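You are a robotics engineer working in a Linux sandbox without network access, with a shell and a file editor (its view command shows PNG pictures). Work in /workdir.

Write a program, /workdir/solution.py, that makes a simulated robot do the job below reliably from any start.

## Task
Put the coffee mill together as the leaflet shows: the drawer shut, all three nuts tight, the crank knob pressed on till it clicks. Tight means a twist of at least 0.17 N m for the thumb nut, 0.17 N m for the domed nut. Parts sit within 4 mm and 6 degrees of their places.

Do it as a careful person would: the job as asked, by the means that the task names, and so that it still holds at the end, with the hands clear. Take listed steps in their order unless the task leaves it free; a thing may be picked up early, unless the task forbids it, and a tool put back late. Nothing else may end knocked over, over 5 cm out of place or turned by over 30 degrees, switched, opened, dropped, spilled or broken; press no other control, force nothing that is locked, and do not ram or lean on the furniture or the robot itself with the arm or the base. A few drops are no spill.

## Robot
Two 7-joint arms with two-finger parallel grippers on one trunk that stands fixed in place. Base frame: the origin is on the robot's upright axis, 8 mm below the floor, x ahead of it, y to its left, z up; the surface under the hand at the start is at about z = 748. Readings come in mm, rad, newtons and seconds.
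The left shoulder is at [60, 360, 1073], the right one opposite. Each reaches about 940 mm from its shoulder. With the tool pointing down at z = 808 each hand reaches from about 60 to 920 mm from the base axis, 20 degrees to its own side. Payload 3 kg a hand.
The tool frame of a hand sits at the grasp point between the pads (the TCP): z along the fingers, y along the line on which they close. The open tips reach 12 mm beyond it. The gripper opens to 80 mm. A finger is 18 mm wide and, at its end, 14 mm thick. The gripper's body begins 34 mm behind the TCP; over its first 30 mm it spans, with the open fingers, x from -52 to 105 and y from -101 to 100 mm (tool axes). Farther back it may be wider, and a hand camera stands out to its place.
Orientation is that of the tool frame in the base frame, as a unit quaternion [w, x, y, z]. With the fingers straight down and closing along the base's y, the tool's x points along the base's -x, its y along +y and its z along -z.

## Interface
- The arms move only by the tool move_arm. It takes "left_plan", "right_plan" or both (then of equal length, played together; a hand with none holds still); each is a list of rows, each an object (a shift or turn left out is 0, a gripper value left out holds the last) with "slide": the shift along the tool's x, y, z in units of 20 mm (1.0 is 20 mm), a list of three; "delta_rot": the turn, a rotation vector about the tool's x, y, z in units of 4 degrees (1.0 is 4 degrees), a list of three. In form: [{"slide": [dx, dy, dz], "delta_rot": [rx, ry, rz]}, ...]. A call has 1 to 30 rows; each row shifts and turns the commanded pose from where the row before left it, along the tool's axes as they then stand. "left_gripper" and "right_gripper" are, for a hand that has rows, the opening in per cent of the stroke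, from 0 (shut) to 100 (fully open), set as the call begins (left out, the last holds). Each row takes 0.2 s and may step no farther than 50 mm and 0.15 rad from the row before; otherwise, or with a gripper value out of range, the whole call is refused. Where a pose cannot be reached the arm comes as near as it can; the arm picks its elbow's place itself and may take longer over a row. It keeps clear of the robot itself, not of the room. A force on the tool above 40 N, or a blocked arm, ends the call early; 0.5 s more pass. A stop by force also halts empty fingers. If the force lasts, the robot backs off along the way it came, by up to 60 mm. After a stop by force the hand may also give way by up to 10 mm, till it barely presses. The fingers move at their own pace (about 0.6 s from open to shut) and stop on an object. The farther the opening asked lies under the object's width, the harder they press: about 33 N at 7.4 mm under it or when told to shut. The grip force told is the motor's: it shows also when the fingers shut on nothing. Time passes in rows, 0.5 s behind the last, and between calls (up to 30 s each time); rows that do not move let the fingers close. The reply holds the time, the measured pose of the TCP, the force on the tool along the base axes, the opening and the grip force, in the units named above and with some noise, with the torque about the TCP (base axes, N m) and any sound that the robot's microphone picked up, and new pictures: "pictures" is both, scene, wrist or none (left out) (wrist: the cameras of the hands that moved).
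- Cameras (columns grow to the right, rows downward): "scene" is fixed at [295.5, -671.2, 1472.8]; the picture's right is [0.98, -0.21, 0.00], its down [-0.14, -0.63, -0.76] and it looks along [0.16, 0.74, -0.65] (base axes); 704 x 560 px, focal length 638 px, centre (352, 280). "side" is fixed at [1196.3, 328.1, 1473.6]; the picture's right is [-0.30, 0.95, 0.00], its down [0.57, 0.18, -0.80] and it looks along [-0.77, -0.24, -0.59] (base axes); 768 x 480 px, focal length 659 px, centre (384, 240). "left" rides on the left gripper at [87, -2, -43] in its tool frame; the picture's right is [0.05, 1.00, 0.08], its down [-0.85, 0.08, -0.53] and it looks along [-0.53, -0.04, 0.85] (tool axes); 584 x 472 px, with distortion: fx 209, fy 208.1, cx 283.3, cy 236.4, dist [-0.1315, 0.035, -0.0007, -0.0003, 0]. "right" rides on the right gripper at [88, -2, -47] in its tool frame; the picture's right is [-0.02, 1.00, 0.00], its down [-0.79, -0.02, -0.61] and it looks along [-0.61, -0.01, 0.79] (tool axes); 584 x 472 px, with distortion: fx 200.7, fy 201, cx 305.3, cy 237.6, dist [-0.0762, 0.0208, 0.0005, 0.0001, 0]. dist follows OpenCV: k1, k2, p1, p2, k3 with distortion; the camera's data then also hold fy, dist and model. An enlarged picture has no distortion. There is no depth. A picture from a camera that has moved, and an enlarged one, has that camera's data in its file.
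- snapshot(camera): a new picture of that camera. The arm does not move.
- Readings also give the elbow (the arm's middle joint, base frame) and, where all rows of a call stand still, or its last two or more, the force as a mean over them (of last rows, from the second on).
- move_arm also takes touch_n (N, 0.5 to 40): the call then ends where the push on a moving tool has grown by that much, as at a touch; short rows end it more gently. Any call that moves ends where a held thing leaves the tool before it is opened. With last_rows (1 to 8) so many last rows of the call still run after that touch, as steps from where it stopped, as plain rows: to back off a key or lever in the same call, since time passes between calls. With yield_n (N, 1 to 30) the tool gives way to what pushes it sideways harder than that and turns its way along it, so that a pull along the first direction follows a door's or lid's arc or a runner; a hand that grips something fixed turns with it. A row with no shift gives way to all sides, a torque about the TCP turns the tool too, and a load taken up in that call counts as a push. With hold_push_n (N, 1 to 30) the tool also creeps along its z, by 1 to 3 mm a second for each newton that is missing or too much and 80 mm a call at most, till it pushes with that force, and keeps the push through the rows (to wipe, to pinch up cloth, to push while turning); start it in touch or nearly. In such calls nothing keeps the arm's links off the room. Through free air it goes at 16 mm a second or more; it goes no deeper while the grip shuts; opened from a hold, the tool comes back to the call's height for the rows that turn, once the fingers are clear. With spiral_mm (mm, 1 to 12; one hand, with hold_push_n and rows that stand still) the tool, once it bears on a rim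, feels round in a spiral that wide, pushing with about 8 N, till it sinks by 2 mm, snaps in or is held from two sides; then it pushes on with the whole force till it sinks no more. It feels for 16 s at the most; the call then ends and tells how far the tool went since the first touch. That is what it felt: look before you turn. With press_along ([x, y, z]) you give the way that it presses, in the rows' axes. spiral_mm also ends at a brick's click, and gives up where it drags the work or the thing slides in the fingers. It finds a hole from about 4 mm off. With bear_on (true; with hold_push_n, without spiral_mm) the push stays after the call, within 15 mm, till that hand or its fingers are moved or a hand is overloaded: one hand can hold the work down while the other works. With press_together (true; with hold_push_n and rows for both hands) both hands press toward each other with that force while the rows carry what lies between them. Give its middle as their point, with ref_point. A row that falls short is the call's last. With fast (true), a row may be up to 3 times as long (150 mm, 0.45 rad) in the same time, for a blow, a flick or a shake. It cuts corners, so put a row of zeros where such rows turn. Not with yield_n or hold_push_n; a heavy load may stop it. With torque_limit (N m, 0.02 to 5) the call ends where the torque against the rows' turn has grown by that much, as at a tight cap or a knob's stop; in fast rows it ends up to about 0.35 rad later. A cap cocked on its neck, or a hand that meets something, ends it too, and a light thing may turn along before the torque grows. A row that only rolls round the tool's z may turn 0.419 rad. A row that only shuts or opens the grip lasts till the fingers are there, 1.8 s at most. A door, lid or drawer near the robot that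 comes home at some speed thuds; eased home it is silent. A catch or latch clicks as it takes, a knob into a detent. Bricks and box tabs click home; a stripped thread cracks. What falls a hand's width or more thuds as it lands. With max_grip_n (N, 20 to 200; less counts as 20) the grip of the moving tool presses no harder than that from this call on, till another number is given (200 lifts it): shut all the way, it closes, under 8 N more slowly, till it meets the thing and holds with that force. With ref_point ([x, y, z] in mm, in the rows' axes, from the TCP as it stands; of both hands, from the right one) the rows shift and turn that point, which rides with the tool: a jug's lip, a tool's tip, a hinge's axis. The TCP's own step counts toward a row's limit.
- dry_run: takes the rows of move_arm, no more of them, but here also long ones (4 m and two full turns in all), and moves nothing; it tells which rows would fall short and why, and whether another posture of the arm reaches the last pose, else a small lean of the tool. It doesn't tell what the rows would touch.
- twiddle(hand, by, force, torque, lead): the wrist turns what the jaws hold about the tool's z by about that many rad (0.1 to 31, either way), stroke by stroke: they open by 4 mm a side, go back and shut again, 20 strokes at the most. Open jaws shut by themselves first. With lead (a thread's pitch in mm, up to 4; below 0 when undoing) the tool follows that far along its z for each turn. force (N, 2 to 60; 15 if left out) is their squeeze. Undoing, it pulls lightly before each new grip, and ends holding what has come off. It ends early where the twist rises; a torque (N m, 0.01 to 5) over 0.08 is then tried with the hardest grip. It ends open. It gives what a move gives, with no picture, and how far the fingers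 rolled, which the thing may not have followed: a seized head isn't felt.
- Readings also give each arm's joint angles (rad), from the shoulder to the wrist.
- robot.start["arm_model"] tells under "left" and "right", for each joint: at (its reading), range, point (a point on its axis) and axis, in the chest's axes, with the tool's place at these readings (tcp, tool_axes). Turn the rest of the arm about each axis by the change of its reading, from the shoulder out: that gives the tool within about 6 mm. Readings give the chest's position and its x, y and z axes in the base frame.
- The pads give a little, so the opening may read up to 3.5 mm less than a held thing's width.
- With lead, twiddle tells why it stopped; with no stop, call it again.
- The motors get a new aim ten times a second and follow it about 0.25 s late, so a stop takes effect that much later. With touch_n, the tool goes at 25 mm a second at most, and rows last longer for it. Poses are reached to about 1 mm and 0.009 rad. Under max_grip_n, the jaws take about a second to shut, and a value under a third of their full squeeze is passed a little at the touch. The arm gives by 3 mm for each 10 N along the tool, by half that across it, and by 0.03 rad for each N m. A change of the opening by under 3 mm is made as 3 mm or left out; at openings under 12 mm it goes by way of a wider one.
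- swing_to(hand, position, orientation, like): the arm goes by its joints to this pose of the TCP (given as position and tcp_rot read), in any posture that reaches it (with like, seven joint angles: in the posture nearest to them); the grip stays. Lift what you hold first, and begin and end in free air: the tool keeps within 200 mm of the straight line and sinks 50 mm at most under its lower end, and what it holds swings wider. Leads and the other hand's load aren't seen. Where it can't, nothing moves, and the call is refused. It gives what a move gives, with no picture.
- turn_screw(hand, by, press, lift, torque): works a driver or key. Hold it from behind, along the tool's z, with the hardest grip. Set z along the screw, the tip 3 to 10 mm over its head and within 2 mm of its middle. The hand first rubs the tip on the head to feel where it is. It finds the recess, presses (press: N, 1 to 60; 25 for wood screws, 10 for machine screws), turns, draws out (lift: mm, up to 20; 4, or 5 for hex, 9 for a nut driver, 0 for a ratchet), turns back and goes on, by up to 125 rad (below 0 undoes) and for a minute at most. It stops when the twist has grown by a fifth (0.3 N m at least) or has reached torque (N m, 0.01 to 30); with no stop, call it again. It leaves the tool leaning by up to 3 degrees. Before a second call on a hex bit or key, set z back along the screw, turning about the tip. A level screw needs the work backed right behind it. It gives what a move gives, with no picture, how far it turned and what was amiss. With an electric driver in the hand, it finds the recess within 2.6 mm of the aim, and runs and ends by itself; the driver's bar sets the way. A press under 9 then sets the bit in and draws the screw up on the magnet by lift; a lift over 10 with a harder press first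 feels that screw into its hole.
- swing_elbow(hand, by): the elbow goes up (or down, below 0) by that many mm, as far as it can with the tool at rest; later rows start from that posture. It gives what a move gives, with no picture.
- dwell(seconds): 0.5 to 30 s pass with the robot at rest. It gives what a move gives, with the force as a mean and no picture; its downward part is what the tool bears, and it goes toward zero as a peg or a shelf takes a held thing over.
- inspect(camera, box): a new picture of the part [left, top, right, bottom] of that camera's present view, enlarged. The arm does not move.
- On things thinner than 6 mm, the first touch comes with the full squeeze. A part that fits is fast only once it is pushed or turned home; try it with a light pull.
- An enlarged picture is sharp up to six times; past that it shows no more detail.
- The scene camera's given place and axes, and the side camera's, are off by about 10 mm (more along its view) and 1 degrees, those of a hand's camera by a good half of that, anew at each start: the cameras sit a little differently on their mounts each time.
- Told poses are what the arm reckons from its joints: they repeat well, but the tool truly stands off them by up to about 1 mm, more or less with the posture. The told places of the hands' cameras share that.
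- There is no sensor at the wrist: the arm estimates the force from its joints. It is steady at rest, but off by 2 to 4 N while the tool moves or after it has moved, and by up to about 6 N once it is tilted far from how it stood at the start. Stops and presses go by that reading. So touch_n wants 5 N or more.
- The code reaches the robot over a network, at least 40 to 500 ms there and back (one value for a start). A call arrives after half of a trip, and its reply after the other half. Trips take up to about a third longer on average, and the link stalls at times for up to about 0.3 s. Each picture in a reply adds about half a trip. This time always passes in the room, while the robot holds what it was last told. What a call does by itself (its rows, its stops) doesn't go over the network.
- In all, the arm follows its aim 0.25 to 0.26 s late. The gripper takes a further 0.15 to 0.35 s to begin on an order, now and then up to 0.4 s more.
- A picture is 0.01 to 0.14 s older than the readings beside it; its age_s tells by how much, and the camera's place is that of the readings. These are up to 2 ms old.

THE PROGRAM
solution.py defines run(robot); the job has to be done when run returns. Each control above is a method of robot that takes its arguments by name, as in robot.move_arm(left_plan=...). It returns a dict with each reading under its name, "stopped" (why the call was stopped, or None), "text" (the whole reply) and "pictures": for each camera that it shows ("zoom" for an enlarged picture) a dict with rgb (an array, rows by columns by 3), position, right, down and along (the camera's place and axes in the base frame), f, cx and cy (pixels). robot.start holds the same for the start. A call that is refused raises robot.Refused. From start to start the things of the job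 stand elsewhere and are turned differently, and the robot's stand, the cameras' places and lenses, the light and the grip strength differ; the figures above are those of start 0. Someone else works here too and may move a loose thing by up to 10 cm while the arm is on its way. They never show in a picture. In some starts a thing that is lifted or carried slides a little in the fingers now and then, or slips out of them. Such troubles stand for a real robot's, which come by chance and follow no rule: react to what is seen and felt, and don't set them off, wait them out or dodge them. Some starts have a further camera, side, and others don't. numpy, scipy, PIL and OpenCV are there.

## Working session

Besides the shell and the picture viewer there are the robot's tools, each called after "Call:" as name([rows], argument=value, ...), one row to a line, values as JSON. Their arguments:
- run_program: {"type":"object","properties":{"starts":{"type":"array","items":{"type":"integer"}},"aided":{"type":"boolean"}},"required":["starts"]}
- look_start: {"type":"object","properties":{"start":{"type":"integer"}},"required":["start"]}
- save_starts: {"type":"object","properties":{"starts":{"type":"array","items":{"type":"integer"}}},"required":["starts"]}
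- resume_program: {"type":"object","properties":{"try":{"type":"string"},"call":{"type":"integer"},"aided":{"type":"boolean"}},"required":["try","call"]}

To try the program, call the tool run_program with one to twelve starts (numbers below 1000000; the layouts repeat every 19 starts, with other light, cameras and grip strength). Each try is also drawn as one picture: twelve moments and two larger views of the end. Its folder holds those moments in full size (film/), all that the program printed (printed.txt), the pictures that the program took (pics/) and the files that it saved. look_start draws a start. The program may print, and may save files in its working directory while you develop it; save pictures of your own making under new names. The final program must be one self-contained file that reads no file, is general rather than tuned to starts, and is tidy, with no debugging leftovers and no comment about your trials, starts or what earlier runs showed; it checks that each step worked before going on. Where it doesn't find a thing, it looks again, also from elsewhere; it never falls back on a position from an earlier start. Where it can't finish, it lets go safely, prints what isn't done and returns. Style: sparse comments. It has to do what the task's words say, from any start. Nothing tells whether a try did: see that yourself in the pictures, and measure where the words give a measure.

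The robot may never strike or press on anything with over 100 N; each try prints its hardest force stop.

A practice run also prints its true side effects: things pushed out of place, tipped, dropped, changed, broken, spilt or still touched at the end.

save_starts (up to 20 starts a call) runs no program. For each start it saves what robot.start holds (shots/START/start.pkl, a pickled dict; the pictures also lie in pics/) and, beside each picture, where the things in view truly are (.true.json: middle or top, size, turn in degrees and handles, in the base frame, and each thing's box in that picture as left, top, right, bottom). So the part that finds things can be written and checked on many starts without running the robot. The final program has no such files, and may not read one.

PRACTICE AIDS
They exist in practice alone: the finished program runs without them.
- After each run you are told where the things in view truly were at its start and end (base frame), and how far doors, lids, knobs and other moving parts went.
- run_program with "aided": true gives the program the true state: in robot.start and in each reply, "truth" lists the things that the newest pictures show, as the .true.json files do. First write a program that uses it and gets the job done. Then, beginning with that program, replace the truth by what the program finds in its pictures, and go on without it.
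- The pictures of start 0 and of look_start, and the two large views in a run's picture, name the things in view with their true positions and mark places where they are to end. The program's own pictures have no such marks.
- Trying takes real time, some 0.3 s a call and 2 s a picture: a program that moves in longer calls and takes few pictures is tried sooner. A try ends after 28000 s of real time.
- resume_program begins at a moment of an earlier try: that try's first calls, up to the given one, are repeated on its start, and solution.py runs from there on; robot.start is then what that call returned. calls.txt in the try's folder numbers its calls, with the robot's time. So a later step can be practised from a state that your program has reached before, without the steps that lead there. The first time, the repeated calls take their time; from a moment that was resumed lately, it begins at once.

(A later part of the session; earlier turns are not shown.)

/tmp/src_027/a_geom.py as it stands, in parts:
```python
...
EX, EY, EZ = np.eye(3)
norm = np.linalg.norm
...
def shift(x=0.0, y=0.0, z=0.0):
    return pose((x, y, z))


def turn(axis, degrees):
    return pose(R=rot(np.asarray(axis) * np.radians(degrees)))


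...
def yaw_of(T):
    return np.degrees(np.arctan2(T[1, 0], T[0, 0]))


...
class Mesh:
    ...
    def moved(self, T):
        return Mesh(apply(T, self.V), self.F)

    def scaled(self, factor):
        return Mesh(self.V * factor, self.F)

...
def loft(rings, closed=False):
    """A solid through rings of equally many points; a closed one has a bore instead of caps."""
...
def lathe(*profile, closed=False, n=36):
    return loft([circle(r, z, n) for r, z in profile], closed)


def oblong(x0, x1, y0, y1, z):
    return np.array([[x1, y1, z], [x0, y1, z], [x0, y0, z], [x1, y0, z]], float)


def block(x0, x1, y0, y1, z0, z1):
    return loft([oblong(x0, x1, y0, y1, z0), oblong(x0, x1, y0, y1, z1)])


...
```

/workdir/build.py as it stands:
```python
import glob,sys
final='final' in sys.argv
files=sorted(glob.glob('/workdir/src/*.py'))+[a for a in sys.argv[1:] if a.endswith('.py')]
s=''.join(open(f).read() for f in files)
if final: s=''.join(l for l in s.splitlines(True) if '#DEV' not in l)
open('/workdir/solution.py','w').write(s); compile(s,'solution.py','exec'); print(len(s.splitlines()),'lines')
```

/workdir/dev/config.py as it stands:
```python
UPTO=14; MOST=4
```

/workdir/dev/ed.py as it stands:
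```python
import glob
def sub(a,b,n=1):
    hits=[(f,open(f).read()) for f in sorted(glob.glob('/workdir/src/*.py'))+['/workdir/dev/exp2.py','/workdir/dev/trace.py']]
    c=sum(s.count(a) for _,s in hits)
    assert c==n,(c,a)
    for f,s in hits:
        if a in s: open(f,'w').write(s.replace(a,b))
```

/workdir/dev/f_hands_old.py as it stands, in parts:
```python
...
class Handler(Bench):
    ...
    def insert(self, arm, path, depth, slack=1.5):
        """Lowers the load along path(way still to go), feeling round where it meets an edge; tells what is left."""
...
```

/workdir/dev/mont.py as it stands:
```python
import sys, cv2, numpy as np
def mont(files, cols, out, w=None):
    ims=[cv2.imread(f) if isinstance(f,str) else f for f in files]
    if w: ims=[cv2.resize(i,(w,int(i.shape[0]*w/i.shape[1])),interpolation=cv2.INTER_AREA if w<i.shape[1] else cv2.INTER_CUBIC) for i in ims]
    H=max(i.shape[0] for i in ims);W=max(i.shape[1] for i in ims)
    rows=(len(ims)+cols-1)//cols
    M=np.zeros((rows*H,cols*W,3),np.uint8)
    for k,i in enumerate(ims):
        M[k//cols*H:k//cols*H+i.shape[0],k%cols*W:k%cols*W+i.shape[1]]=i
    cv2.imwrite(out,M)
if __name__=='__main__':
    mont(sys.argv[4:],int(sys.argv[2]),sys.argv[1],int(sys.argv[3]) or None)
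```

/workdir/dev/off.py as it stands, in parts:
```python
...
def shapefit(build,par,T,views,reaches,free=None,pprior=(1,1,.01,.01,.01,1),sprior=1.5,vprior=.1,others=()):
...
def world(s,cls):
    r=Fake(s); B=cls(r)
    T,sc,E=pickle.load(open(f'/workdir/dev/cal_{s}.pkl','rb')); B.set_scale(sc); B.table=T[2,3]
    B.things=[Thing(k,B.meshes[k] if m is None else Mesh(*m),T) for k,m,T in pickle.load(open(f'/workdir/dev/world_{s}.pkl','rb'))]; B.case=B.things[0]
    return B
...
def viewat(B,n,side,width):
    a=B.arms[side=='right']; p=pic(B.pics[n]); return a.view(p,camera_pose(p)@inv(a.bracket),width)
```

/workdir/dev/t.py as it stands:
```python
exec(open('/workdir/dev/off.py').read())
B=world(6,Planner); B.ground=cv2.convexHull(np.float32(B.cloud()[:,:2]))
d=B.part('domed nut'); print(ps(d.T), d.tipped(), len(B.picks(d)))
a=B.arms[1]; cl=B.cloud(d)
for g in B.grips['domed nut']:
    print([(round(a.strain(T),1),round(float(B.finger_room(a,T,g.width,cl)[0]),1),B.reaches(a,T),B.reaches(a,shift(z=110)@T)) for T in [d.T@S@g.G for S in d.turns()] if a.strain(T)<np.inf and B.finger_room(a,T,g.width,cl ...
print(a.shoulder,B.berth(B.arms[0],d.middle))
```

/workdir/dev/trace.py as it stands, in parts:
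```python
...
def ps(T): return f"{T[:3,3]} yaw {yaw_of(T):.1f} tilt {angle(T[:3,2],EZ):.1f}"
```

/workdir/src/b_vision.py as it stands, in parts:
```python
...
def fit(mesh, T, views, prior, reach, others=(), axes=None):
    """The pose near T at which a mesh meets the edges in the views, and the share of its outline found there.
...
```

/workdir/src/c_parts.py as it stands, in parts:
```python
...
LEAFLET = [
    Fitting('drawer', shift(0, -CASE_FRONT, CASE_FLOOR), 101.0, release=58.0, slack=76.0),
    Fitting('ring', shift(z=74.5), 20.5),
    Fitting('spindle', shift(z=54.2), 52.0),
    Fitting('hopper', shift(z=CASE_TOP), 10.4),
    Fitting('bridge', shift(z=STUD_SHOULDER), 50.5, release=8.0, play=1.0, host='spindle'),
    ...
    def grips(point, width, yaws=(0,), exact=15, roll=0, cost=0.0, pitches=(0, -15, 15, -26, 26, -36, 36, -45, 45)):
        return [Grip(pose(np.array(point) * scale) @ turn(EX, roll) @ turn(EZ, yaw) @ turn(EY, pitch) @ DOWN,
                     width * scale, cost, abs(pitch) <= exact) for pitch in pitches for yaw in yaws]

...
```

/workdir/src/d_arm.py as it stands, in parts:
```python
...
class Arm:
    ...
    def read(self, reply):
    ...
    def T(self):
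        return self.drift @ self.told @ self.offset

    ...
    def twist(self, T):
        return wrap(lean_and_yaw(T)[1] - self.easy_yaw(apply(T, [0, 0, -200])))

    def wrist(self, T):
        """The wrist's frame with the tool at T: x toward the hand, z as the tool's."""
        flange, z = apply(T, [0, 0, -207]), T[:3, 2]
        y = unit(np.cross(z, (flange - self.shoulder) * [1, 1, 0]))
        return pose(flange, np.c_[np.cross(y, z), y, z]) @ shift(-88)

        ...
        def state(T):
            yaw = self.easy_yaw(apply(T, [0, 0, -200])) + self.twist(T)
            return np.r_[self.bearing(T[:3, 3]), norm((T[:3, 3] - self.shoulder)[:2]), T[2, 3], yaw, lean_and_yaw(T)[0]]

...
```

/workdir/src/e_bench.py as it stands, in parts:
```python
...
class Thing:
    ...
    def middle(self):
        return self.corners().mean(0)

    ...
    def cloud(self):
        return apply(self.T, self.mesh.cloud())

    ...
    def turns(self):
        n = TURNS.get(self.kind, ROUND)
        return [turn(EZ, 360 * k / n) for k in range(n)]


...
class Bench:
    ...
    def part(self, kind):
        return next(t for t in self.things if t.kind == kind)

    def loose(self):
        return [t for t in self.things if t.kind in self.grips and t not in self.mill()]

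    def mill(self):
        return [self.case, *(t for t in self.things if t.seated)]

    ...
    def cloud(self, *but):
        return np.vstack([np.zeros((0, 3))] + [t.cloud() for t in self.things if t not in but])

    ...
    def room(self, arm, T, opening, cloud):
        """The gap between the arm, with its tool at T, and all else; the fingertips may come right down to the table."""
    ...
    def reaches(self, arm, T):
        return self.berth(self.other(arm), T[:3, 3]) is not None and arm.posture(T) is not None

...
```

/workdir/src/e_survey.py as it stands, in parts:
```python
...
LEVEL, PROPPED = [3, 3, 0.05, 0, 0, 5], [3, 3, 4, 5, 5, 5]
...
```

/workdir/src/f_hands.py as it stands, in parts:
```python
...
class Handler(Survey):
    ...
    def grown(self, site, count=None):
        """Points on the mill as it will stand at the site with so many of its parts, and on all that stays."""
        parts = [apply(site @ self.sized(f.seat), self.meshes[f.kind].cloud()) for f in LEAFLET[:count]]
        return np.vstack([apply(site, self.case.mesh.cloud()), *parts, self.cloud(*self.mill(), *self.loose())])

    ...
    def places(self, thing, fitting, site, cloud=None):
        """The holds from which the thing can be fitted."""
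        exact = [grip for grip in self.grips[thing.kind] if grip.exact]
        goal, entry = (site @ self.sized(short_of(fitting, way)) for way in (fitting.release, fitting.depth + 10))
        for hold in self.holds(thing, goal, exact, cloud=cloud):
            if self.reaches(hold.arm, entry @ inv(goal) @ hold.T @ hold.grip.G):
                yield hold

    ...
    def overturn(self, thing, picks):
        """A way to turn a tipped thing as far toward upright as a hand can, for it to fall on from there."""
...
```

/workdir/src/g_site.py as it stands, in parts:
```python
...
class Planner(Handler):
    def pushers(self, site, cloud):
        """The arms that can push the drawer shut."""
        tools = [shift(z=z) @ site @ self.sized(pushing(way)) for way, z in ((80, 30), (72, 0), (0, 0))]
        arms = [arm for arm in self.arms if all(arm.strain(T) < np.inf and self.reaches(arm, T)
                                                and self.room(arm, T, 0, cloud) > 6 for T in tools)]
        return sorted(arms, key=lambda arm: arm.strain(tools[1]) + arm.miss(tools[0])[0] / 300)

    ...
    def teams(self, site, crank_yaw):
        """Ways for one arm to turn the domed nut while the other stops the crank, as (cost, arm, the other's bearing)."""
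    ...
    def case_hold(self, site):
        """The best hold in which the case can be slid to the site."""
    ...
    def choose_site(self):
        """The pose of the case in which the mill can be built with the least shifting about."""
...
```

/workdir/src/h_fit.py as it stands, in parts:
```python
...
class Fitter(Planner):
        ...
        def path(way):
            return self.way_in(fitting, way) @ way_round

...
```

```bash
cd /workdir && cat >> dev/t.py <<'E'
for g in B.grips['domed nut']:
    print(sorted([(round(norm(a.wrist(T)[:3,3]-a.shoulder)),round(a.twist(T)),round(float(B.room(a,T,35,cl)),1),B.reaches(a,T)) for T in [d.T@S@g.G for S in d.turns()]])[:5])
E
python3 dev/t.py | sed 's/np.float64//g' | tail -9
```

```text
[(755, -173, 0.0, False), (755, -158, 0.0, False), (755, -143, 0.0, False), (755, -128, 0.0, False), (755, -113, 0.0, False)]
[(711, -53, 0.0, True), (711, -37, 0.0, True), (714, -69, 0.0, True), (714, -21, 0.0, True), (720, -85, 0.0, False)]
[(711, 127, 0.0, True), (711, 143, 0.0, True), (714, 111, 0.0, True), (714, 159, 0.0, False), (720, 95, 0.0, False)]
[(688, -53, 0.0, True), (688, -37, 0.0, True), (692, -70, 0.0, True), (692, -20, 0.0, True), (701, -87, 0.0, True)]
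[(688, 127, 0.0, True), (688, 143, 0.0, False), (692, 110, 0.0, True), (692, 160, 0.0, False), (701, 93, 0.0, True)]
[(674, -54, -17.6, True), (674, -36, -17.6, True), (679, -71, -17.6, True), (679, -19, -17.6, True), (689, -88, -17.6, True)]
[(674, 126, 0.0, True), (674, 144, 0.0, False), (679, 109, 0.0, True), (679, 161, 0.0, False), (689, 92, 0.0, True)]
[(670, -54, -34.6, True), (670, -36, -34.6, True), (673, -72, -34.6, True), (673, -18, -34.6, True), (682, -89, -34.6, True)]
[(670, 126, -8.9, True), (670, 144, -8.8, False), (673, 108, -21.4, True), (673, 162, -21.4, False), (682, 91, -15.2, True)]
```

```bash
cd /workdir && cat > dev/t.py <<'E'
exec(open('/workdir/dev/off.py').read())
class P(Planner):
    def boxed_in(s,t,site,grown=True):
        r=super().boxed_in(t,site,grown)
        if grown: print('boxed',ps(site),r)
        return r
    def suits(s,site):
        print('  suits',len(s.pushers(site, s.cloud(*s.mill(), *s.loose()))),any(s.teams(site, yaw_of(site))),[int(any(s.places(s.part(f.kind), f, site, s.grown(site, k)))) for k, f in enumerate(LEAFLET)],bool(s.case_hold(site)))
        return super().suits(site)
B=world(6,P); B.ground=cv2.convexHull(np.float32(B.cloud()[:,:2]))
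B.choose_site()
E
python3 dev/t.py 2>&1| sed 's/np.float64//g' | head -30
```

```text
Traceback (most recent call last):
  File "/workdir/dev/t.py", line 11, in <module>
    B.choose_site()
    ~~~~~~~~~~~~~^^
  File "/workdir/src/g_site.py", line 83, in choose_site
    raise Trouble('found no room to build the mill in')
Trouble: found no room to build the mill in
```

```bash
cd /workdir && cat > /tmp/e.py <<'E'
import sys; sys.path.insert(0,'/workdir/dev')
from ed import sub
sub("in_reach = np.array([(norm(shoulders - t.middle[:2], axis=1) < 800) | (t not in self.loose()) for t in things])","in_reach = np.array([norm(shoulders - t.middle[:2], axis=1) < 800 for t in things])")
sub("moved = ~in_reach[:, spans < 750].any(1)","moved = ~in_reach[:, spans < 750].any(1) & movable")
E
python3 /tmp/e.py && python3 build.py dev/trace.py dev/exp2.py && python3 dev/t_plan.py 0 [6] | cut -c1-250; echo 'UPTO=14; MOST=6' > dev/config.py
```

```text
2211 lines
site 4.4 [652.99  81.75 731.91] yaw 30.3 tilt 0.0 from [712.99 101.75 731.91] yaw 135.3 tilt 0.0
6 [sleR1>1] casL2 | draR4>4 rinL1>2 spiL1>1 hopL8>9 briR1>2 thuL1>1 thuR5>3 lidR1>2 lidR2>3 sleR1>2 [craL4>4] setL3>1 craL1>2 domR7>3 knoL6>6 team 4.4 left 232 7 13
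```

Call:
run_program(starts=[0,2,8,16], aided=true)

```text
start 0: the program ran to its end; ended at 475 s after 261 calls; force stops 0; side effects: wj mill drawer is still touched; picture: runs/028_start0/film.png
truly, at the start (base frame, mm): mill case middle [518.0, 129.0, 829.0], turned -87.0 degrees; grounds drawer middle [349.0, 480.0, 771.0], turned 56.0 degrees; burr ring middle [494.0, 494.0, 764.0], turned -21.0 degrees; burr spindle middle [474.0, 357.0, 818.0], turned 75.0 degrees; bean hopper middle [331.0, 234.0, 771.0], turned -78.0 degrees; bridge bar middle [586.0, -109.0, 765.0], turned -116.0 degrees; half lid middle [371.0, -138.0, 760.0], turned -104.0 degrees; half lid middle [730.0, -178.0, 760.0], turned -74.0 degrees; spacer sleeve middle [336.0, -11.0, 754.0], turned 142.0 degrees; setting ring middle [647.0, 134.0, 752.0], turned -1.0 degrees; crank arm middle [301.0, 41.0, 760.0], turned -98.0 degrees; thumb nut middle [667.0, 73.0, 754.0], turned 68.0 degrees; thumb nut middle [616.0, -193.0, 754.0], turned 39.0 degrees; domed nut middle [665.0, -218.0, 757.0], turned 74.0 degrees; crank knob middle [476.0, -273.0, 762.0], turned -137.0 degrees; parts rest middle [563.0, -98.0, 754.0], turned -116.0 degrees
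truly, at the end (base frame, mm): mill case middle [513.0, 121.0, 829.0], turned -84.0 degrees; grounds drawer middle [363.0, 106.0, 821.0], turned -83.0 degrees; burr ring middle [494.0, 494.0, 764.0], turned -21.0 degrees; burr spindle middle [474.0, 357.0, 818.0], turned 75.0 degrees; bean hopper middle [331.0, 234.0, 771.0], turned -78.0 degrees; bridge bar middle [586.0, -109.0, 765.0], turned -116.0 degrees; half lid middle [371.0, -138.0, 760.0], turned -104.0 degrees; half lid middle [730.0, -178.0, 760.0], turned -74.0 degrees; spacer sleeve middle [336.0, -11.0, 754.0], turned 142.0 degrees; setting ring middle [647.0, 134.0, 752.0], turned -1.0 degrees; crank arm middle [446.0, -79.0, 760.0], turned -120.0 degrees; thumb nut middle [667.0, 73.0, 754.0], turned 68.0 degrees; thumb nut middle [616.0, -193.0, 754.0], turned 39.0 degrees; domed nut middle [665.0, -218.0, 757.0], turned 74.0 degrees; crank knob middle [476.0, -273.0, 762.0], turned -137.0 degrees; spindle holder middle [489.0, 286.0, 759.0], turned -61.0 degrees

start 2: the program ran to its end; ended at 393 s after 236 calls; force stops 0; side effects: wj mill drawer is still touched; picture: runs/028_start2/film.png
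truly, at the start (base frame, mm): mill case middle [587.0, 279.0, 817.0], turned 17.0 degrees; grounds drawer middle [388.0, 633.0, 757.0], turned 137.0 degrees; burr ring middle [619.0, 422.0, 750.0], turned -173.0 degrees; burr spindle middle [583.0, 497.0, 806.0], turned 70.0 degrees; bean hopper middle [303.0, 387.0, 758.0], turned 23.0 degrees; bridge bar middle [615.0, -17.0, 751.0], turned -90.0 degrees; half lid middle [350.0, -90.0, 746.0], turned 45.0 degrees; half lid middle [422.0, 60.0, 746.0], turned -24.0 degrees; spacer sleeve middle [321.0, 90.0, 740.0], turned 125.0 degrees; setting ring middle [373.0, 276.0, 737.0], turned -105.0 degrees; crank arm middle [606.0, -191.0, 746.0], turned -116.0 degrees; thumb nut middle [439.0, 199.0, 740.0], turned -102.0 degrees; thumb nut middle [324.0, -2.0, 740.0], turned -59.0 degrees; domed nut middle [363.0, 184.0, 743.0], turned 23.0 degrees; crank knob middle [617.0, 154.0, 748.0], turned -8.0 degrees; spindle holder middle [506.0, 453.0, 745.0], turned -30.0 degrees
truly, at the end (base frame, mm): mill case middle [580.0, 271.0, 817.0], turned -25.0 degrees; grounds drawer middle [512.0, 123.0, 802.0], turned -26.0 degrees; burr ring middle [619.0, 422.0, 750.0], turned -173.0 degrees; burr spindle middle [583.0, 497.0, 806.0], turned 70.0 degrees; bean hopper middle [303.0, 387.0, 758.0], turned 23.0 degrees; bridge bar middle [615.0, -17.0, 751.0], turned -90.0 degrees; half lid middle [350.0, -90.0, 746.0], turned 45.0 degrees; half lid middle [422.0, 60.0, 746.0], turned -24.0 degrees; spacer sleeve middle [321.0, 90.0, 740.0], turned 125.0 degrees; setting ring middle [373.0, 276.0, 737.0], turned -105.0 degrees; crank arm middle [606.0, -191.0, 746.0], turned -116.0 degrees; thumb nut middle [439.0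, 199.0, 740.0], turned -102.0 degrees; thumb nut middle [324.0, -2.0, 740.0], turned -59.0 degrees; domed nut middle [363.0, 184.0, 743.0], turned 23.0 degrees; crank knob middle [481.0, -68.0, 747.0], turned 6.0 degrees; parts rest middle [597.0, -5.0, 740.0], turned -49.0 degrees

start 8: the program ran to its end; ended at 323 s after 181 calls; force stops 0; side effects: wj mill drawer is still touched; picture: runs/028_start8/film.png
truly, at the start (base frame, mm): mill case middle [712.0, 65.0, 814.0], turned 97.0 degrees; grounds drawer middle [416.0, 50.0, 756.0], turned 7.0 degrees; burr ring middle [609.0, 284.0, 748.0], turned 140.0 degrees; burr spindle middle [388.0, 272.0, 803.0], turned 132.0 degrees; bean hopper middle [497.0, 243.0, 756.0], turned 43.0 degrees; bridge bar middle [728.0, -148.0, 750.0], turned -73.0 degrees; half lid middle [705.0, -371.0, 744.0], turned -11.0 degrees; half lid middle [892.0, -157.0, 744.0], turned -33.0 degrees; spacer sleeve middle [597.0, -222.0, 739.0], turned 23.0 degrees; setting ring middle [834.0, -345.0, 736.0], turned -91.0 degrees; crank arm middle [562.0, -394.0, 745.0], turned -155.0 degrees; thumb nut middle [590.0, -138.0, 739.0], turned 133.0 degrees; thumb nut middle [631.0, -42.0, 739.0], turned 71.0 degrees; domed nut middle [500.0, -347.0, 742.0], turned -131.0 degrees; crank knob middle [474.0, -195.0, 746.0], turned 175.0 degrees; spindle holder middle [646.0, 207.0, 744.0], turned -76.0 degrees
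truly, at the end (base frame, mm): mill case middle [630.0, 143.0, 796.0], turned -39.0 degrees; grounds drawer middle [367.0, -322.0, 1113.0], turned -89.0 degrees; burr ring middle [609.0, 284.0, 748.0], turned 140.0 degrees; burr spindle middle [388.0, 272.0, 803.0], turned 132.0 degrees; bean hopper middle [497.0, 243.0, 756.0], turned 43.0 degrees; bridge bar middle [728.0, -148.0, 750.0], turned -73.0 degrees; half lid middle [705.0, -371.0, 744.0], turned -11.0 degrees; half lid middle [892.0, -157.0, 744.0], turned -33.0 degrees; spacer sleeve middle [597.0, -222.0, 739.0], turned 23.0 degrees; setting ring middle [834.0, -345.0, 736.0], turned -91.0 degrees; crank arm middle [562.0, -394.0, 745.0], turned -155.0 degrees; thumb nut middle [590.0, -138.0, 739.0], turned 133.0 degrees; thumb nut middle [631.0, -42.0, 739.0], turned 71.0 degrees; domed nut middle [500.0, -347.0, 742.0], turned -131.0 degrees; crank knob middle [474.0, -195.0, 746.0], turned 175.0 degrees; spindle holder middle [646.0, 207.0, 744.0], turned -76.0 degrees

start 16: the program ran to its end; ended at 234 s after 127 calls; force stops 0; side effects: wj mill case is still touched; picture: runs/028_start16/film.png
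truly, at the start (base frame, mm): mill case middle [620.0, 184.0, 817.0], turned -76.0 degrees; grounds drawer middle [474.0, 303.0, 758.0], turned -95.0 degrees; burr ring middle [684.0, 497.0, 751.0], turned 104.0 degrees; burr spindle middle [495.0, 168.0, 805.0], turned 82.0 degrees; bean hopper middle [549.0, 481.0, 759.0], turned 118.0 degrees; bridge bar middle [672.0, -37.0, 752.0], turned -50.0 degrees; half lid middle [512.0, -148.0, 747.0], turned -166.0 degrees; half lid middle [616.0, -210.0, 747.0], turned -12.0 degrees; spacer sleeve middle [618.0, 299.0, 741.0], turned 168.0 degrees; setting ring middle [788.0, -116.0, 739.0], turned 152.0 degrees; crank arm middle [473.0, 21.0, 747.0], turned 96.0 degrees; thumb nut middle [522.0, 28.0, 741.0], turned -145.0 degrees; thumb nut middle [405.0, 191.0, 741.0], turned 177.0 degrees; domed nut middle [499.0, 79.0, 744.0], turned -121.0 degrees; crank knob middle [659.0, 76.0, 749.0], turned 12.0 degrees; parts rest middle [660.0, -42.0, 742.0], turned -55.0 degrees
truly, at the end (base frame, mm): mill case middle [561.0, 183.0, 817.0], turned -115.0 degrees; grounds drawer middle [469.0, 354.0, 758.0], turned -150.0 degrees; burr ring middle [684.0, 497.0, 751.0], turned 104.0 degrees; burr spindle middle [540.0, -57.0, 805.0], turned 90.0 degrees; bean hopper middle [549.0, 481.0, 759.0], turned 118.0 degrees; bridge bar middle [672.0, -37.0, 752.0], turned -50.0 degrees; half lid middle [512.0, -148.0, 747.0], turned -166.0 degrees; half lid middle [616.0, -210.0, 747.0], turned -12.0 degrees; spacer sleeve middle [618.0, 299.0, 741.0], turned 168.0 degrees; setting ring middle [788.0, -116.0, 739.0], turned 152.0 degrees; crank arm middle [473.0, 21.0, 747.0], turned 96.0 degrees; thumb nut middle [522.0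, 28.0, 741.0], turned -145.0 degrees; thumb nut middle [405.0, 191.0, 741.0], turned 177.0 degrees; domed nut middle [499.0, 79.0, 744.0], turned -121.0 degrees; crank knob middle [661.0, 70.0, 749.0], turned -51.0 degrees; leaflet middle [830.0, 224.0, 873.0], turned -78.0 degrees
```

```bash
cd /workdir && cat > dev/lg.sh <<'E'
#!/bin/bash
# lg.sh run start [from-pattern] [n]
grep -v "^    else\|^ find\|^calib\|^   case?\|^  see .* 0\.[5-9][0-9]* [-0-9.]*$" /workdir/runs/$1_start$2/log.txt | sed '/^FAILED/,$d' | awk -v p="${3:-}" '$0~p{f=1} f' | sed 's/; the commanded pose is now the measured one//; s/np.float64//g; s/   */  /g' | cut -c1-200 | head -${4:-60}
E
chmod +x dev/lg.sh; dev/lg.sh 028 0 "saved.*14" 50; echo; dev/lg.sh 028 2 "saved.*14" 22; echo; dev/lg.sh 028 8 "saved" 40; echo; dev/lg.sh 028 16 "saved" 50; tail -5 runs/028_start16/log.txt
```

```text
== saved 88 (14, None) t=158 n=88
carry drawer to [355.8  69.64 748.14] yaw 60.0 tilt 0.0
take drawer left 1.4 lean 0 open 14 t=158 n=88
  see drawer [378.58 460.2  748.03] yaw 56.5 tilt 0.0 0.46 0.0
  width 3.5 2.7 33.0 z -0.6
  inhand [ 0.39 -0.7  -0.8 ] yaw -0.1 tilt 0.3 0.47 3.5 vs grip [-1.02  0.82  0.84] yaw 0.1 tilt 0.6
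  set down [-0.75  1.31 -1.35] yaw -0.2 tilt 0.1
take drawer right 3.0 lean 15 open 14 t=196 n=106
  see drawer [353.97  69.05 748.13] yaw 59.3 tilt 0.0 0.49 0.0
  see drawer [353.86  69.08 748.11] yaw 59.3 tilt 0.0 0.46 0.0
  width 3.5 2.7 33.3 z -0.5
  > 221.0 left left hand out of reach, approached as far as the arm can: row 1
  elbow left -162 -80 [-0.52 -0.8  -0.28  2.56 -0.2  1.36 -0.67] ((1.2007800354656843), (0.19847820387379186))
  mill [ 0.9  0.34 -0.45] yaw -0.2 tilt 0.0 0.65
  inhand [-0.55 -0.24  0.36] yaw -0.6 tilt 0.4 0.62 3.5 vs grip [-0.59  0.56 -0.52] yaw 0.6 tilt 0.5
  mill [ 0.05 -0.33 -0.07] yaw 0.2 tilt 0.0 0.65
  inhand [-0.25 -0.43  0.19] yaw 0.4 tilt 0.1 0.62 3.5 vs grip [ 0.1  0.99 -0.9 ] yaw 0.2 tilt 0.5
  mill [0.39 0.59 0.19] yaw -0.4 tilt 0.0 0.6
  drawer in 9.0 [-1.6  1.6 -1.1]
  mill [-0.66 -0.33 -0.06] yaw 0.2 tilt 0.0 0.51
  over drawer [  -0.09 -114.33  8.16] yaw 0.3 tilt 4.1 [0.58, 0.27] T: d[ 0.47 -0.44  0.49] yaw -0 tilt 4
 mounted drawer [57.41  3.45  4.15] t=251 n=138
the drawer is not in its place; trying again
!! TROUBLE t=251 n=138 mount
take drawer right 4.5 lean 19 open 14 t=257 n=141
  width 3.5 2.7 33.0 z 7.9
  > 275.8 right stopped in row 16 (right hand): the held thing left the tool
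the right arm stopped: stopped in row 16 (right hand): the held thing left the tool; trying again
!! TROUBLE t=276 n=152 mount>line_up>travel>fly>go
site 2.0 [517.85 128.4  747.75] yaw -87.8 tilt 0.0 from [517.85 128.4  747.75] yaw -87.8 tilt 0.0
carry drawer to [355.8  69.64 748.14] yaw 60.0 tilt 0.0
take drawer right 2.5 lean 0 open 14 t=291 n=164
  width 3.5 2.7 33.1 z 0.0
  inhand [ 1.13  1.32 -0.61] yaw -0.1 tilt 0.2 0.51 3.5 vs grip [-1.12 -1.28  0.52] yaw 0.3 tilt 0.2
  set down [ 0.94  0.08 -0.56] yaw 0.0 tilt 0.1
take drawer right 3.0 lean 15 open 14 t=332 n=180
  see drawer [357.2  69.08 748.14] yaw 59.1 tilt 0.0 0.48 0.0
  see drawer [357.06  69.64 748.14] yaw 59.9 tilt 0.0 0.42 0.0
  width 3.5 2.7 33.0 z -0.4
  mill [ 2.64 -3.51  0.01] yaw 1.3 tilt 0.0 0.42
  inhand [ 0.46 16.59 -4.3 ] yaw -0.2 tilt 23.4 0.55 3.5 vs grip [ 1.24 -0.39  0.21] yaw 0.6 tilt 23.3
the drawer has turned in the fingers; trying again
!! TROUBLE t=356 n=193 mount>line_up>check_hold
carry drawer to [305.64  56.2  748.14] yaw -30.0 tilt 0.0
  inhand [ 0.32 -1.91 -3.28] yaw -0.1 tilt 3.4 0.48 3.2 vs grip [-1.31 -0.23  4.48] yaw 0.1 tilt 3.4
  set down [ 0.75  0.32 -1.36] yaw 0.1 tilt 0.2
take drawer right 2.9 lean 15 open 14 t=376 n=203
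  width 3.5 2.7 32.9 z -0.4
  mill [-0.39 -0.25 -0.05] yaw -0.6 tilt 0.0 0.57
  inhand [ 0.52 -0.17  0.52] yaw -0.9 tilt 0.9 0.56 3.5 vs grip [ 0.33 -0.72  0.2 ] yaw 0.7 tilt 0.5

== saved 109 (14, None) t=180 n=109
carry drawer to [523.08  90.96 733.58] yaw 30.0 tilt 0.0
take drawer left 1.1 lean 0 open 14 t=180 n=109
  width 3.7 2.8 23.0 z -2.6
  inhand [-0.21  0.28  0.99] yaw 0.2 tilt 0.2 0.54 3.7 vs grip [ 0.42 -0.66 -1.19] yaw 0.2 tilt 0.3
  set down [ 0.08 -0.07 -0.96] yaw 0.2 tilt 0.4
take drawer right 2.9 lean 15 open 14 t=218 n=127
  width 3.7 2.8 22.8 z 0.3
  mill [-0.44  0.88 -0.3 ] yaw 1.0 tilt 0.0 0.61
  inhand [-1.59 -0.09 -0.08] yaw 0.0 tilt 0.5 0.56 3.7 vs grip [-0.23  1.45  0.14] yaw 0.0 tilt 0.8
  mill [ 0.16 -1.53  0.23] yaw 1.1 tilt 0.0 0.59
  inhand [-0.  -0.46 -0.36] yaw 0.1 tilt 0.4 0.57 3.7 vs grip [0.53 1.29 0.01] yaw 0.1 tilt 0.4
  mill [-1.24 -1.26 -0.23] yaw 0.9 tilt 0.0 0.6
  drawer in 0.4 [-1.  -1.  -0.9]
  inhand [-0.51  0.53  0.04] yaw -0.0 tilt 0.7 0.57 3.7 vs grip [ 0.38  1.6  -0.4 ] yaw 0.1 tilt 0.4
  mill [-0.18  0.16  0.05] yaw 0.3 tilt 0.0 0.62
  drawer in -0.8 [-0.9 -1.7  0.3]
  inhand [-0.16  0.4  -0.02] yaw 0.1 tilt 1.0 0.56 3.7 vs grip [ 0.6  1.54 -0.98] yaw 0.1 tilt 1.3
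  mill [ 0.13 -0.06 -0.02] yaw -0.1 tilt 0.0 0.61
  drawer in 10.7 [ 1.1 -2.3 -1.9]
  mill [0.95 1.6  0.24] yaw -1.7 tilt 0.0 0.49
  over drawer [  1.29 -116.23  8.59] yaw 1.8 tilt 3.7 [0.58, 0.31] T: d[ 0.41 -0.52  0.95] yaw 2 tilt 4

== saved 70 survey t=123 n=70
site 4.0 [572.41  85.62 731.6 ] yaw -38.0 tilt 0.0 from [712.41  65.62 731.6 ] yaw 97.0 tilt 0.0
take case right 4.0 lean 0 open 14 t=123 n=70
  > 135.4 left left hand out of reach, approached as far as the arm can: row 1
  elbow left -111 -1 [-0.17 -0.78 -0.01  2.58 -0.  1.33 -0.17] ((1.5696953718721458), (0.47247042434881026))
  width 41.5 41.9 44.2 z 0.9
  set down [-0.51  0.08 -0.16] yaw -0.3 tilt 0.3
  mill [ 0.2  0.92 -0.08] yaw -0.2 tilt 0.0 0.69
== saved 91 (14, None) t=178 n=91
take drawer right 2.9 lean 15 open 14 t=178 n=91
  width 3.4 2.7 44.2 z 0.2
  mill [-0.67  3.48  0.36] yaw -0.1 tilt 0.0 0.6
  inhand [-0.73 -0.04  0.2 ] yaw 0.5 tilt 0.4 0.54 3.4 vs grip [-0.06  1.01 -0.27] yaw -0.5 tilt 0.2
  mill [ 0.26 -2.51  0.13] yaw 0.1 tilt 0.0 0.61
  inhand [-0.73 -2.45 -0.28] yaw 0.0 tilt 3.9 0.58 3.1 vs grip [-0.03  1.58  1.23] yaw -0.5 tilt 4.1
  mill [0.39 0.74 0.39] yaw 0.0 tilt 0.0 0.59
  drawer in -1.5 [ 1.4 -1.3  1.4]
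  inhand [-0.11  0.13 -0.54] yaw -0.0 tilt 0.9 0.56 3.1 vs grip [0.48 1.49 1.15] yaw -0.4 tilt 3.2
  mill [-0.14  0.23  0.07] yaw -0.2 tilt 0.0 0.59
  drawer in -1.9 [ 0.6 -0.5  0.6]
  inhand [ 0.05  0.06 -0.15] yaw 0.2 tilt 0.5 0.56 3.1 vs grip [0.85 1.37 0.9 ] yaw -0.5 tilt 2.8
  mill [ 0.76  0.32 -0.55] yaw -0.4 tilt 0.0 0.6
  drawer in 9.6 [-0.9 -2.1  0.6]
  mill [-0.71 -0.94  0.11] yaw 0.7 tilt 0.0 0.52
  over drawer [  -1.28 -113.34  7.98] yaw -0.7 tilt 3.6 [0.58, 0.41] T: d[-0.39 -1.66  1.39] yaw -1 tilt 4
 mounted drawer [55.64  3.99  3.59] t=238 n=135
the drawer is not in its place; trying again
!! TROUBLE t=238 n=135 mount
take drawer right 3.8 lean 19 open 14 t=244 n=138
  width 3.4 2.7 43.8 z 8.5
  mill [ 2.21 -0.09  0.01] yaw 0.2 tilt 0.0 0.04
the mill is not where it was; trying again
!! TROUBLE t=263 n=150 mount>line_up>sight_mill
  mill [4.65 5.21 0.01] yaw 0.7 tilt 0.0 0.39
site 1.0 [616.75 128.57 732.04] yaw -37.4 tilt 0.0 from [616.75 128.57 732.04] yaw -37.4 tilt 0.0
  mill [-0.25  0.37  0.06] yaw 0.1 tilt 0.0 0.03
the mill is not where it was; trying again
!! TROUBLE t=293 n=165 mount>line_up>sight_mill
  mill [ 1.19 -0.88 -0.12] yaw 0.7 tilt 0.0 0.36
found no room to build the mill in; trying again

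== saved 70 survey t=113 n=70
site 12.9 [559.62 182.64 734.08] yaw -121.1 tilt 0.0 from [619.62 182.64 734.08] yaw -76.1 tilt 0.0
carry spindle to [540.  -56.  734.08] yaw -90.0 tilt 0.0
take spindle left 1.0 lean 0 open 14 t=113 n=70
  width 6.5 6.5 31.9 z -0.0
  inhand [ 0.14 -0.1  0.08] yaw 0.6 tilt 0.3 0.59 6.5 vs grip [ 0.61 -0.56  0.08] yaw -0.2 tilt 0.6
  set down [ 1.74 -0.51 -0.23] yaw -0.2 tilt 0.4
carry drawer to [449.45 384.12 734.08] yaw -150.0 tilt 0.0
take drawer left 1.0 lean 0 open 14 t=164 n=88
  see drawer [438.1  305.13 733.68] yaw -95.3 tilt 0.0 0.48 0.0
  width 3.4 2.7 32.0 z -0.9
  inhand [-0.16  0.07  0.92] yaw 0.2 tilt 0.2 0.56 3.4 vs grip [-0.09  0.54 -0.69] yaw -0.1 tilt 0.5
  set down [-0.56  0.36 -0.21] yaw -0.0 tilt 0.2
take case left 1.1 lean 0 open 14 t=197 n=105
  width 41.6 41.7 32.2 z 1.2
  set down [0.78 2.29 9.46] yaw 0.1 tilt 0.3
something lies where the case was to go; trying again
!! TROUBLE t=223 n=117 make_room>set_down
  set down [ 0.13 -0.05  9.5 ] yaw 0.0 tilt 0.1
something lies where the case was to go; trying again
!! TROUBLE t=225 n=119 recover>free_hands>set_down
  set down [-0.02  0.04  9.5 ] yaw 0.0 tilt 0.0
something lies where the case was to go; trying again
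!! TROUBLE t=227 n=121 recover>free_hands>set_down
  set down [-0.09  0.29  9.38] yaw -0.0 tilt 0.2
something lies where the case was to go; trying again
!! TROUBLE t=230 n=123 recover>free_hands>set_down
  set down [0.05 0.06 9.38] yaw 0.1 tilt 0.0
something lies where the case was to go; trying again
!! TROUBLE t=232 n=125 recover>free_hands>set_down
  set down [-0.02  0.06  9.28] yaw -0.0 tilt 0.0
something lies where the case was to go; trying again
!! TROUBLE t=234 n=127 recover>free_hands>set_down
  File "solution.py", line 2194, in on_trouble
    if TR['troubles']>=TR.get('most',6): raise SystemError('too many troubles')
                                         ^^^^^^^^^^^^^^^^^^^^^^^^^^^^^^^^^^^^^^
SystemError: too many troubles
```

```bash
cd /workdir && cat > dev/fits.py <<'E'
import sys,glob,os
sys.path.insert(0,'/workdir/dev'); from mont import mont
# fits.py cols width run_start:call,call ...
fs=[]
for a in sys.argv[3:]:
    d,ns=a.split(':'); r,s=d.split('_')
    for n in ns.split(','):
        n,_,k=n.partition('/'); L=sorted(glob.glob(f'/workdir/runs/{r}_start{s}/fit/{int(n):04d}_*'),key=os.path.getmtime); fs.append(L[int(k or 0)])
mont(fs,int(sys.argv[1]),'/workdir/v/a.png',int(sys.argv[2]))
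E
ls runs/028_start8/fit | cut -c1-4 | uniq -c | tr -s ' \n' ' '; echo;  ls runs/028_start2/fit | cut -c1-4 | uniq -c | tr -s ' \n' ' '; echo; ls runs/028_start0/fit | cut -c1-4 | uniq -c | tr -s ' \n' ' '; grep -B3 "saved 109" runs/028_start2/log.txt; grep site runs/028_start2/log.txt
```

```text
 2 0074 2 0076 1 0091 5 0094 5 0096 1 0104 1 0105 1 0108 1 0109 3 0114 1 0117 3 0120 1 0123 3 0128 3 0135 5 0140 5 0142 1 0150 1 0162 1 0165 1 0177 
 2 0072 2 0074 2 0080 1 0083 2 0091 2 0093 5 0111 5 0113 1 0122 5 0130 5 0132 1 0141 1 0142 1 0145 1 0146 3 0151 1 0154 3 0159 1 0162 3 0167 3 0174 5 0180 5 0182 1 0190 1 0203 1 0206 1 0218 1 0221 1 0233 1 0236 
 2 0073 2 0075 1 0083 5 0091 5 0093 11 0101 5 0109 5 0111 1 0121 1 0122 1 0125 1 0126 3 0131 3 0138 5 0143 5 0145 16 0162 10 0164 5 0166 5 0168 1 0175 5 0182 5 0184 1 0192 11 0193 11 0198 5 0205 5 0207 1 0213 1 0214 1 0217 1 0218 3 0223 3 0230 5 0235 5 0237 1 0245 1 0257 1 0260 11 0261 !! TROUBLE t=172 n=103 make_room>set_down
  set down [0.2  0.2  4.86] yaw 0.1 tilt 0.2
site 0.0 [588.68 278.76 733.58] yaw -28.2 tilt 0.6 from [588.68 278.76 733.58] yaw -28.2 tilt 0.6
== saved 109 (14, None) t=180 n=109
site 1.5 [586.77 279.02 733.58] yaw -28.6 tilt 0.0 from [586.77 279.02 733.58] yaw 16.4 tilt 0.0
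site 0.0 [588.68 278.76 733.58] yaw -28.2 tilt 0.6 from [588.68 278.76 733.58] yaw -28.2 tilt 0.6
site 0.0 [580.92 269.97 733.51] yaw -24.6 tilt 0.6 from [580.92 269.97 733.51] yaw -24.6 tilt 0.6
site 0.0 [581.11 270.36 733.58] yaw -24.8 tilt 0.6 from [581.11 270.36 733.58] yaw -24.8 tilt 0.6
site 0.0 [580.72 270.28 733.69] yaw -24.5 tilt 0.6 from [580.72 270.28 733.69] yaw -24.5 tilt 0.6
```

```bash
cd /workdir && python3 dev/fits.py 3 500 028_8:104,108,109,128/1,135/1,162 028_0:192,193,184
```

```text
(no output)
```

View /workdir/v/a.png

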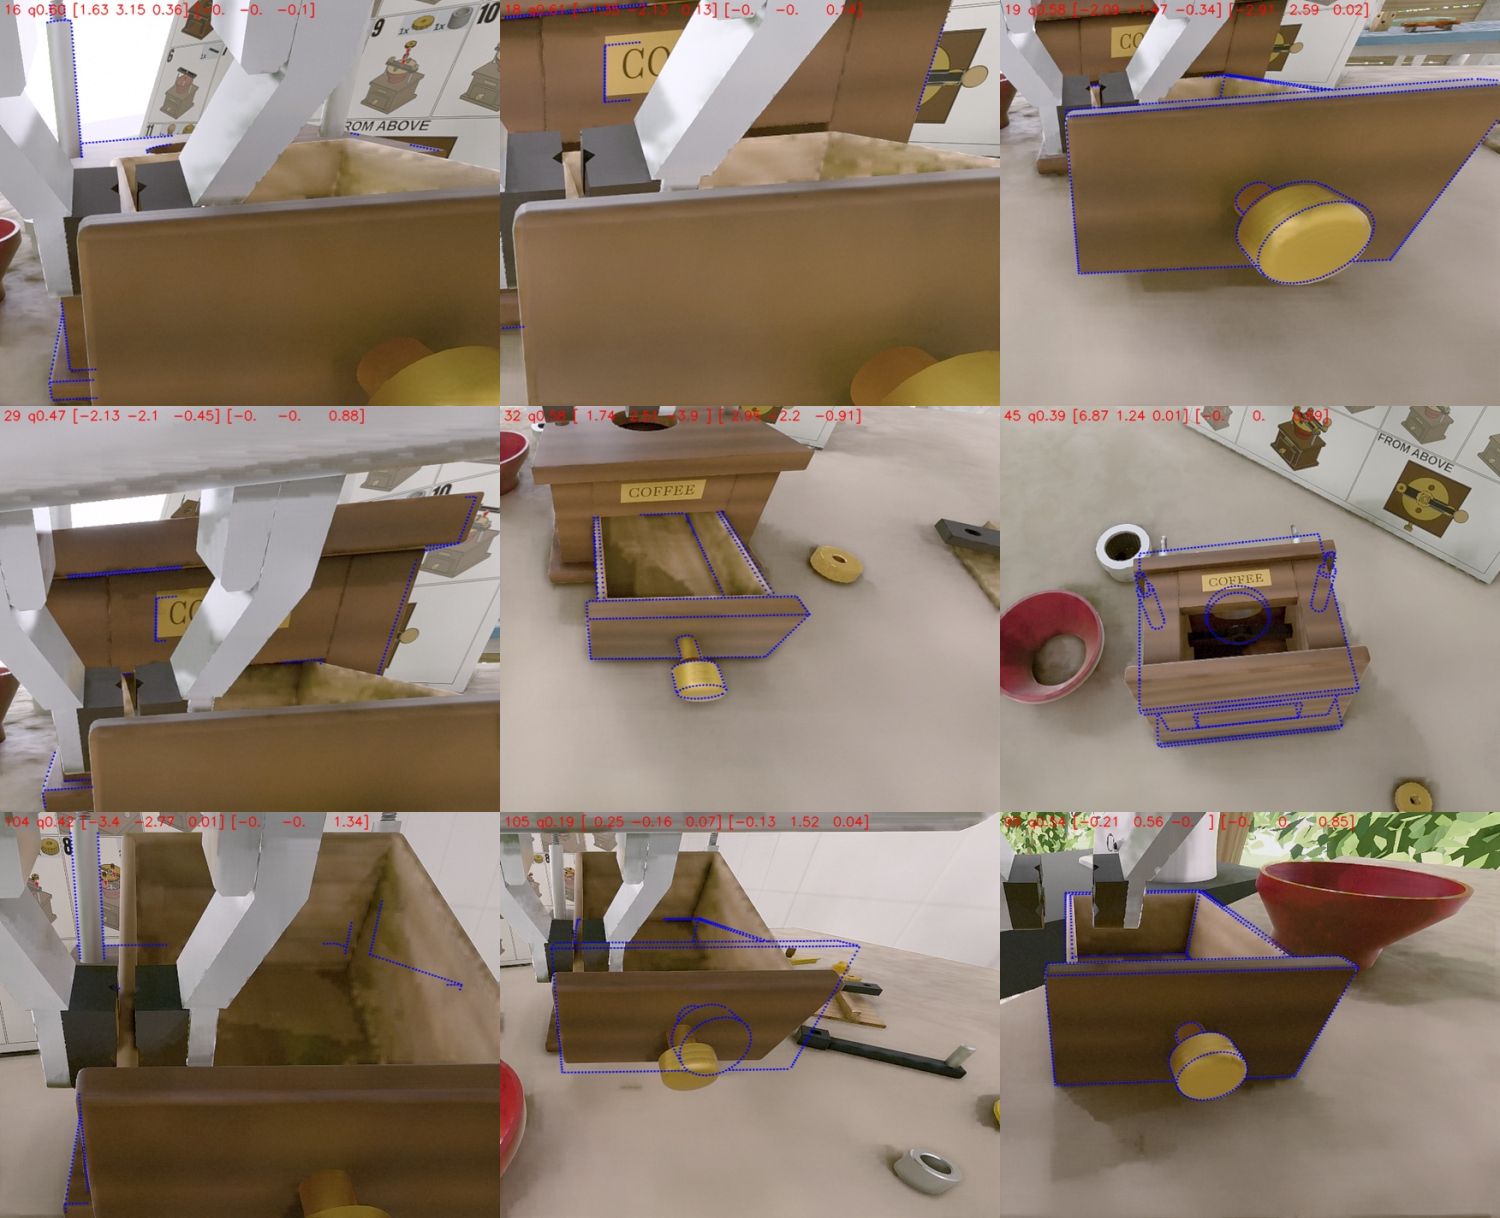

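```bash
cd /workdir && cat > dev/t.py <<'E'
exec(open('/workdir/dev/off.py').read())
def build(a,ai,L,Li,h,fi,fz,pa,pt,p0,p1,kz,k0,k1,kr):
    return loft([oblong(-a,a,0,L,0),oblong(-a,a,0,L,h),oblong(-ai,ai,fi,Li,h),oblong(-ai,ai,fi,Li,fz)])+block(-pa,pa,-pt,0,p0,p1)+lathe((4.1,pt),(4.1,k0),(kr,k0),(kr,k1),n=24).moved(shift(z=kz)@turn(EX,90))
par=dict(a=39.9,ai=36.4,L=101,Li=97.4,h=41.2,fi=3,fz=3,pa=45,pt=7.8,p0=.6,p1=46,kz=23.8,k0=19.5,k1=27.6,kr=9.55)
for path,L in (('028_start0/state_88',[(91,'left',17),(93,'left',17)]),('028_start2/state_109',[(111,'left',17),(113,'left',17)]),('028_start8/state_91',[(94,'right',17),(96,'right',17)]),('028_start16/state_70',[(90,'left',17),(92,'left',17)]),('027_start2/state_106',[(108,'left',33),(110,'left',33)])):
    B=state(path); d=B.part('drawer')
    if L[0][0] not in B.pics: print([n for n in B.pics if n>85]); continue
    V=[viewat(B,*l) for l in L]; T=fit(d.mesh,d.T,V,LEVEL,5)[0]
    f=lambda **p: build(**p).scaled(B.scale)
    p,T=shapefit(f,par,T,V,[6,4,3,3])
B=state('028_start0/state_88'); f=lambda **p: build(**p).scaled(B.scale)
V=[viewat(B,164,'right',80),viewat(B,166,'right',17),viewat(B,168,'right',17)]
os.system("grep -A12 'TROUBLE t=276' runs/028_start0/log.txt | grep see")
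E
python3 dev/t.py
```

```text
  see drawer [303.55 136.33 748.23] yaw -96.7 tilt 0.0 0.5 0.0
  see drawer [303.16 135.44 748.22] yaw -96.5 tilt 0.0 0.52 0.0
  see drawer [303.57 135.12 748.22] yaw -96.7 tilt 0.0 0.54 0.0
{'a': 39.47, 'ai': 35.53, 'L': 100.7, 'Li': 97.19, 'h': 40.15, 'fi': 0.2, 'fz': 4.44, 'pa': 45.03, 'pt': 8.18, 'p0': 0.87, 'p1': 45.73, 'kz': 23.72, 'k0': 19.5, 'k1': 27.54, 'kr': 9.48} [378.76 460.14 748.03] yaw 56.3 tilt 0.0 [0.64, 0.61]
{'a': 39.57, 'ai': 35.57, 'L': 100.89, 'Li': 97.06, 'h': 40.04, 'fi': 0.2, 'fz': 2.69, 'pa': 45.15, 'pt': 8.18, 'p0': 0.6, 'p1': 45.5, 'kz': 23.77, 'k0': 19.5, 'k1': 27.57, 'kr': 9.5} [413.46 660.08 733.67] yaw 137.2 tilt 0.0 [0.65, 0.61]
{'a': 39.45, 'ai': 35.54, 'L': 101.77, 'Li': 98.11, 'h': 41.11, 'fi': 3.0, 'fz': 3.35, 'pa': 45.25, 'pt': 5.86, 'p0': 0.62, 'p1': 47.38, 'kz': 24.25, 'k0': 18.14, 'k1': 26.66, 'kr': 9.48} [420.99  12.74 731.79] yaw 7.5 tilt 0.0 [0.64, 0.65]
{'a': 38.52, 'ai': 36.11, 'L': 100.13, 'Li': 99.33, 'h': 41.57, 'fi': 3.9, 'fz': 3.27, 'pa': 45.49, 'pt': 7.25, 'p0': 0.22, 'p1': 46.17, 'kz': 23.74, 'k0': 19.17, 'k1': 28.11, 'kr': 9.52} [437.59 304.66 733.71] yaw -95.3 tilt 0.0 [0.58, 0.61]
{'a': 39.16, 'ai': 36.27, 'L': 99.65, 'Li': 99.35, 'h': 41.31, 'fi': 3.0, 'fz': 2.19, 'pa': 45.09, 'pt': 8.28, 'p0': 0.61, 'p1': 45.1, 'kz': 23.92, 'k0': 20.2, 'k1': 28.23, 'kr': 9.53} [413.13 660.25 733.79] yaw 137.3 tilt 0.0 [0.66, 0.66]
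```

```bash
cd /workdir && sed -i 's/^par=.*/par=dict(a=39.5,ai=35.55,L=100.8,Li=97.,h=40.1,fi=0.1,fz=4,pa=45.1,pt=8.2,p0=.7,p1=45.5,kz=23.8,k0=19.5,k1=27.6,kr=9.5)/; s/^os.system.*/p,T=shapefit(f,par,shift(303.5,135.3,748.1)@turn(EZ,-96.6),V,[5,4,3,3]); show(V,[(f(**p),T)])/' dev/t.py && python3 dev/t.py
```

```text
{'a': 39.75, 'ai': 35.67, 'L': 101.1, 'Li': 97.2, 'h': 39.52, 'fi': -0.33, 'fz': 4.12, 'pa': 45.19, 'pt': 8.2, 'p0': 0.88, 'p1': 45.53, 'kz': 23.64, 'k0': 19.5, 'k1': 27.56, 'kr': 9.33} [378.85 459.84 748.03] yaw 56.3 tilt 0.0 [0.65, 0.58]
{'a': 39.56, 'ai': 35.56, 'L': 100.78, 'Li': 96.95, 'h': 40.06, 'fi': 0.04, 'fz': 2.84, 'pa': 45.12, 'pt': 8.29, 'p0': 0.71, 'p1': 45.51, 'kz': 23.81, 'k0': 19.5, 'k1': 27.61, 'kr': 9.48} [413.4  659.99 733.67] yaw 137.2 tilt 0.0 [0.65, 0.61]
{'a': 39.45, 'ai': 35.49, 'L': 101.61, 'Li': 97.84, 'h': 41.1, 'fi': 0.1, 'fz': 3.66, 'pa': 45.28, 'pt': 5.87, 'p0': 0.66, 'p1': 47.37, 'kz': 24.28, 'k0': 18.17, 'k1': 26.69, 'kr': 9.46} [420.99  12.77 731.79] yaw 7.5 tilt 0.0 [0.64, 0.65]
{'a': 39.77, 'ai': 35.68, 'L': 101.54, 'Li': 97.26, 'h': 40.42, 'fi': 0.1, 'fz': 5.28, 'pa': 45.19, 'pt': 7.35, 'p0': 0.91, 'p1': 46.67, 'kz': 24.25, 'k0': 19.19, 'k1': 28.1, 'kr': 9.56} [437.44 304.98 733.71] yaw -95.2 tilt 0.0 [0.56, 0.6]
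{'a': 39.14, 'ai': 36.28, 'L': 99.53, 'Li': 99.21, 'h': 41.35, 'fi': 0.1, 'fz': 2.32, 'pa': 45.1, 'pt': 8.28, 'p0': 0.6, 'p1': 45.08, 'kz': 23.9, 'k0': 20.18, 'k1': 28.23, 'kr': 9.51} [413.13 660.24 733.79] yaw 137.3 tilt 0.0 [0.65, 0.65]
{'a': 39.48, 'ai': 35.53, 'L': 101.33, 'Li': 96.94, 'h': 40.03, 'fi': 1.86, 'fz': 2.91, 'pa': 45.2, 'pt': 7.27, 'p0': 0.54, 'p1': 46.1, 'kz': 23.94, 'k0': 19.08, 'k1': 27.96, 'kr': 9.25} [303.27 135.11 748.1 ] yaw -96.8 tilt 0.0 [0.57, 0.6, 0.62]
```

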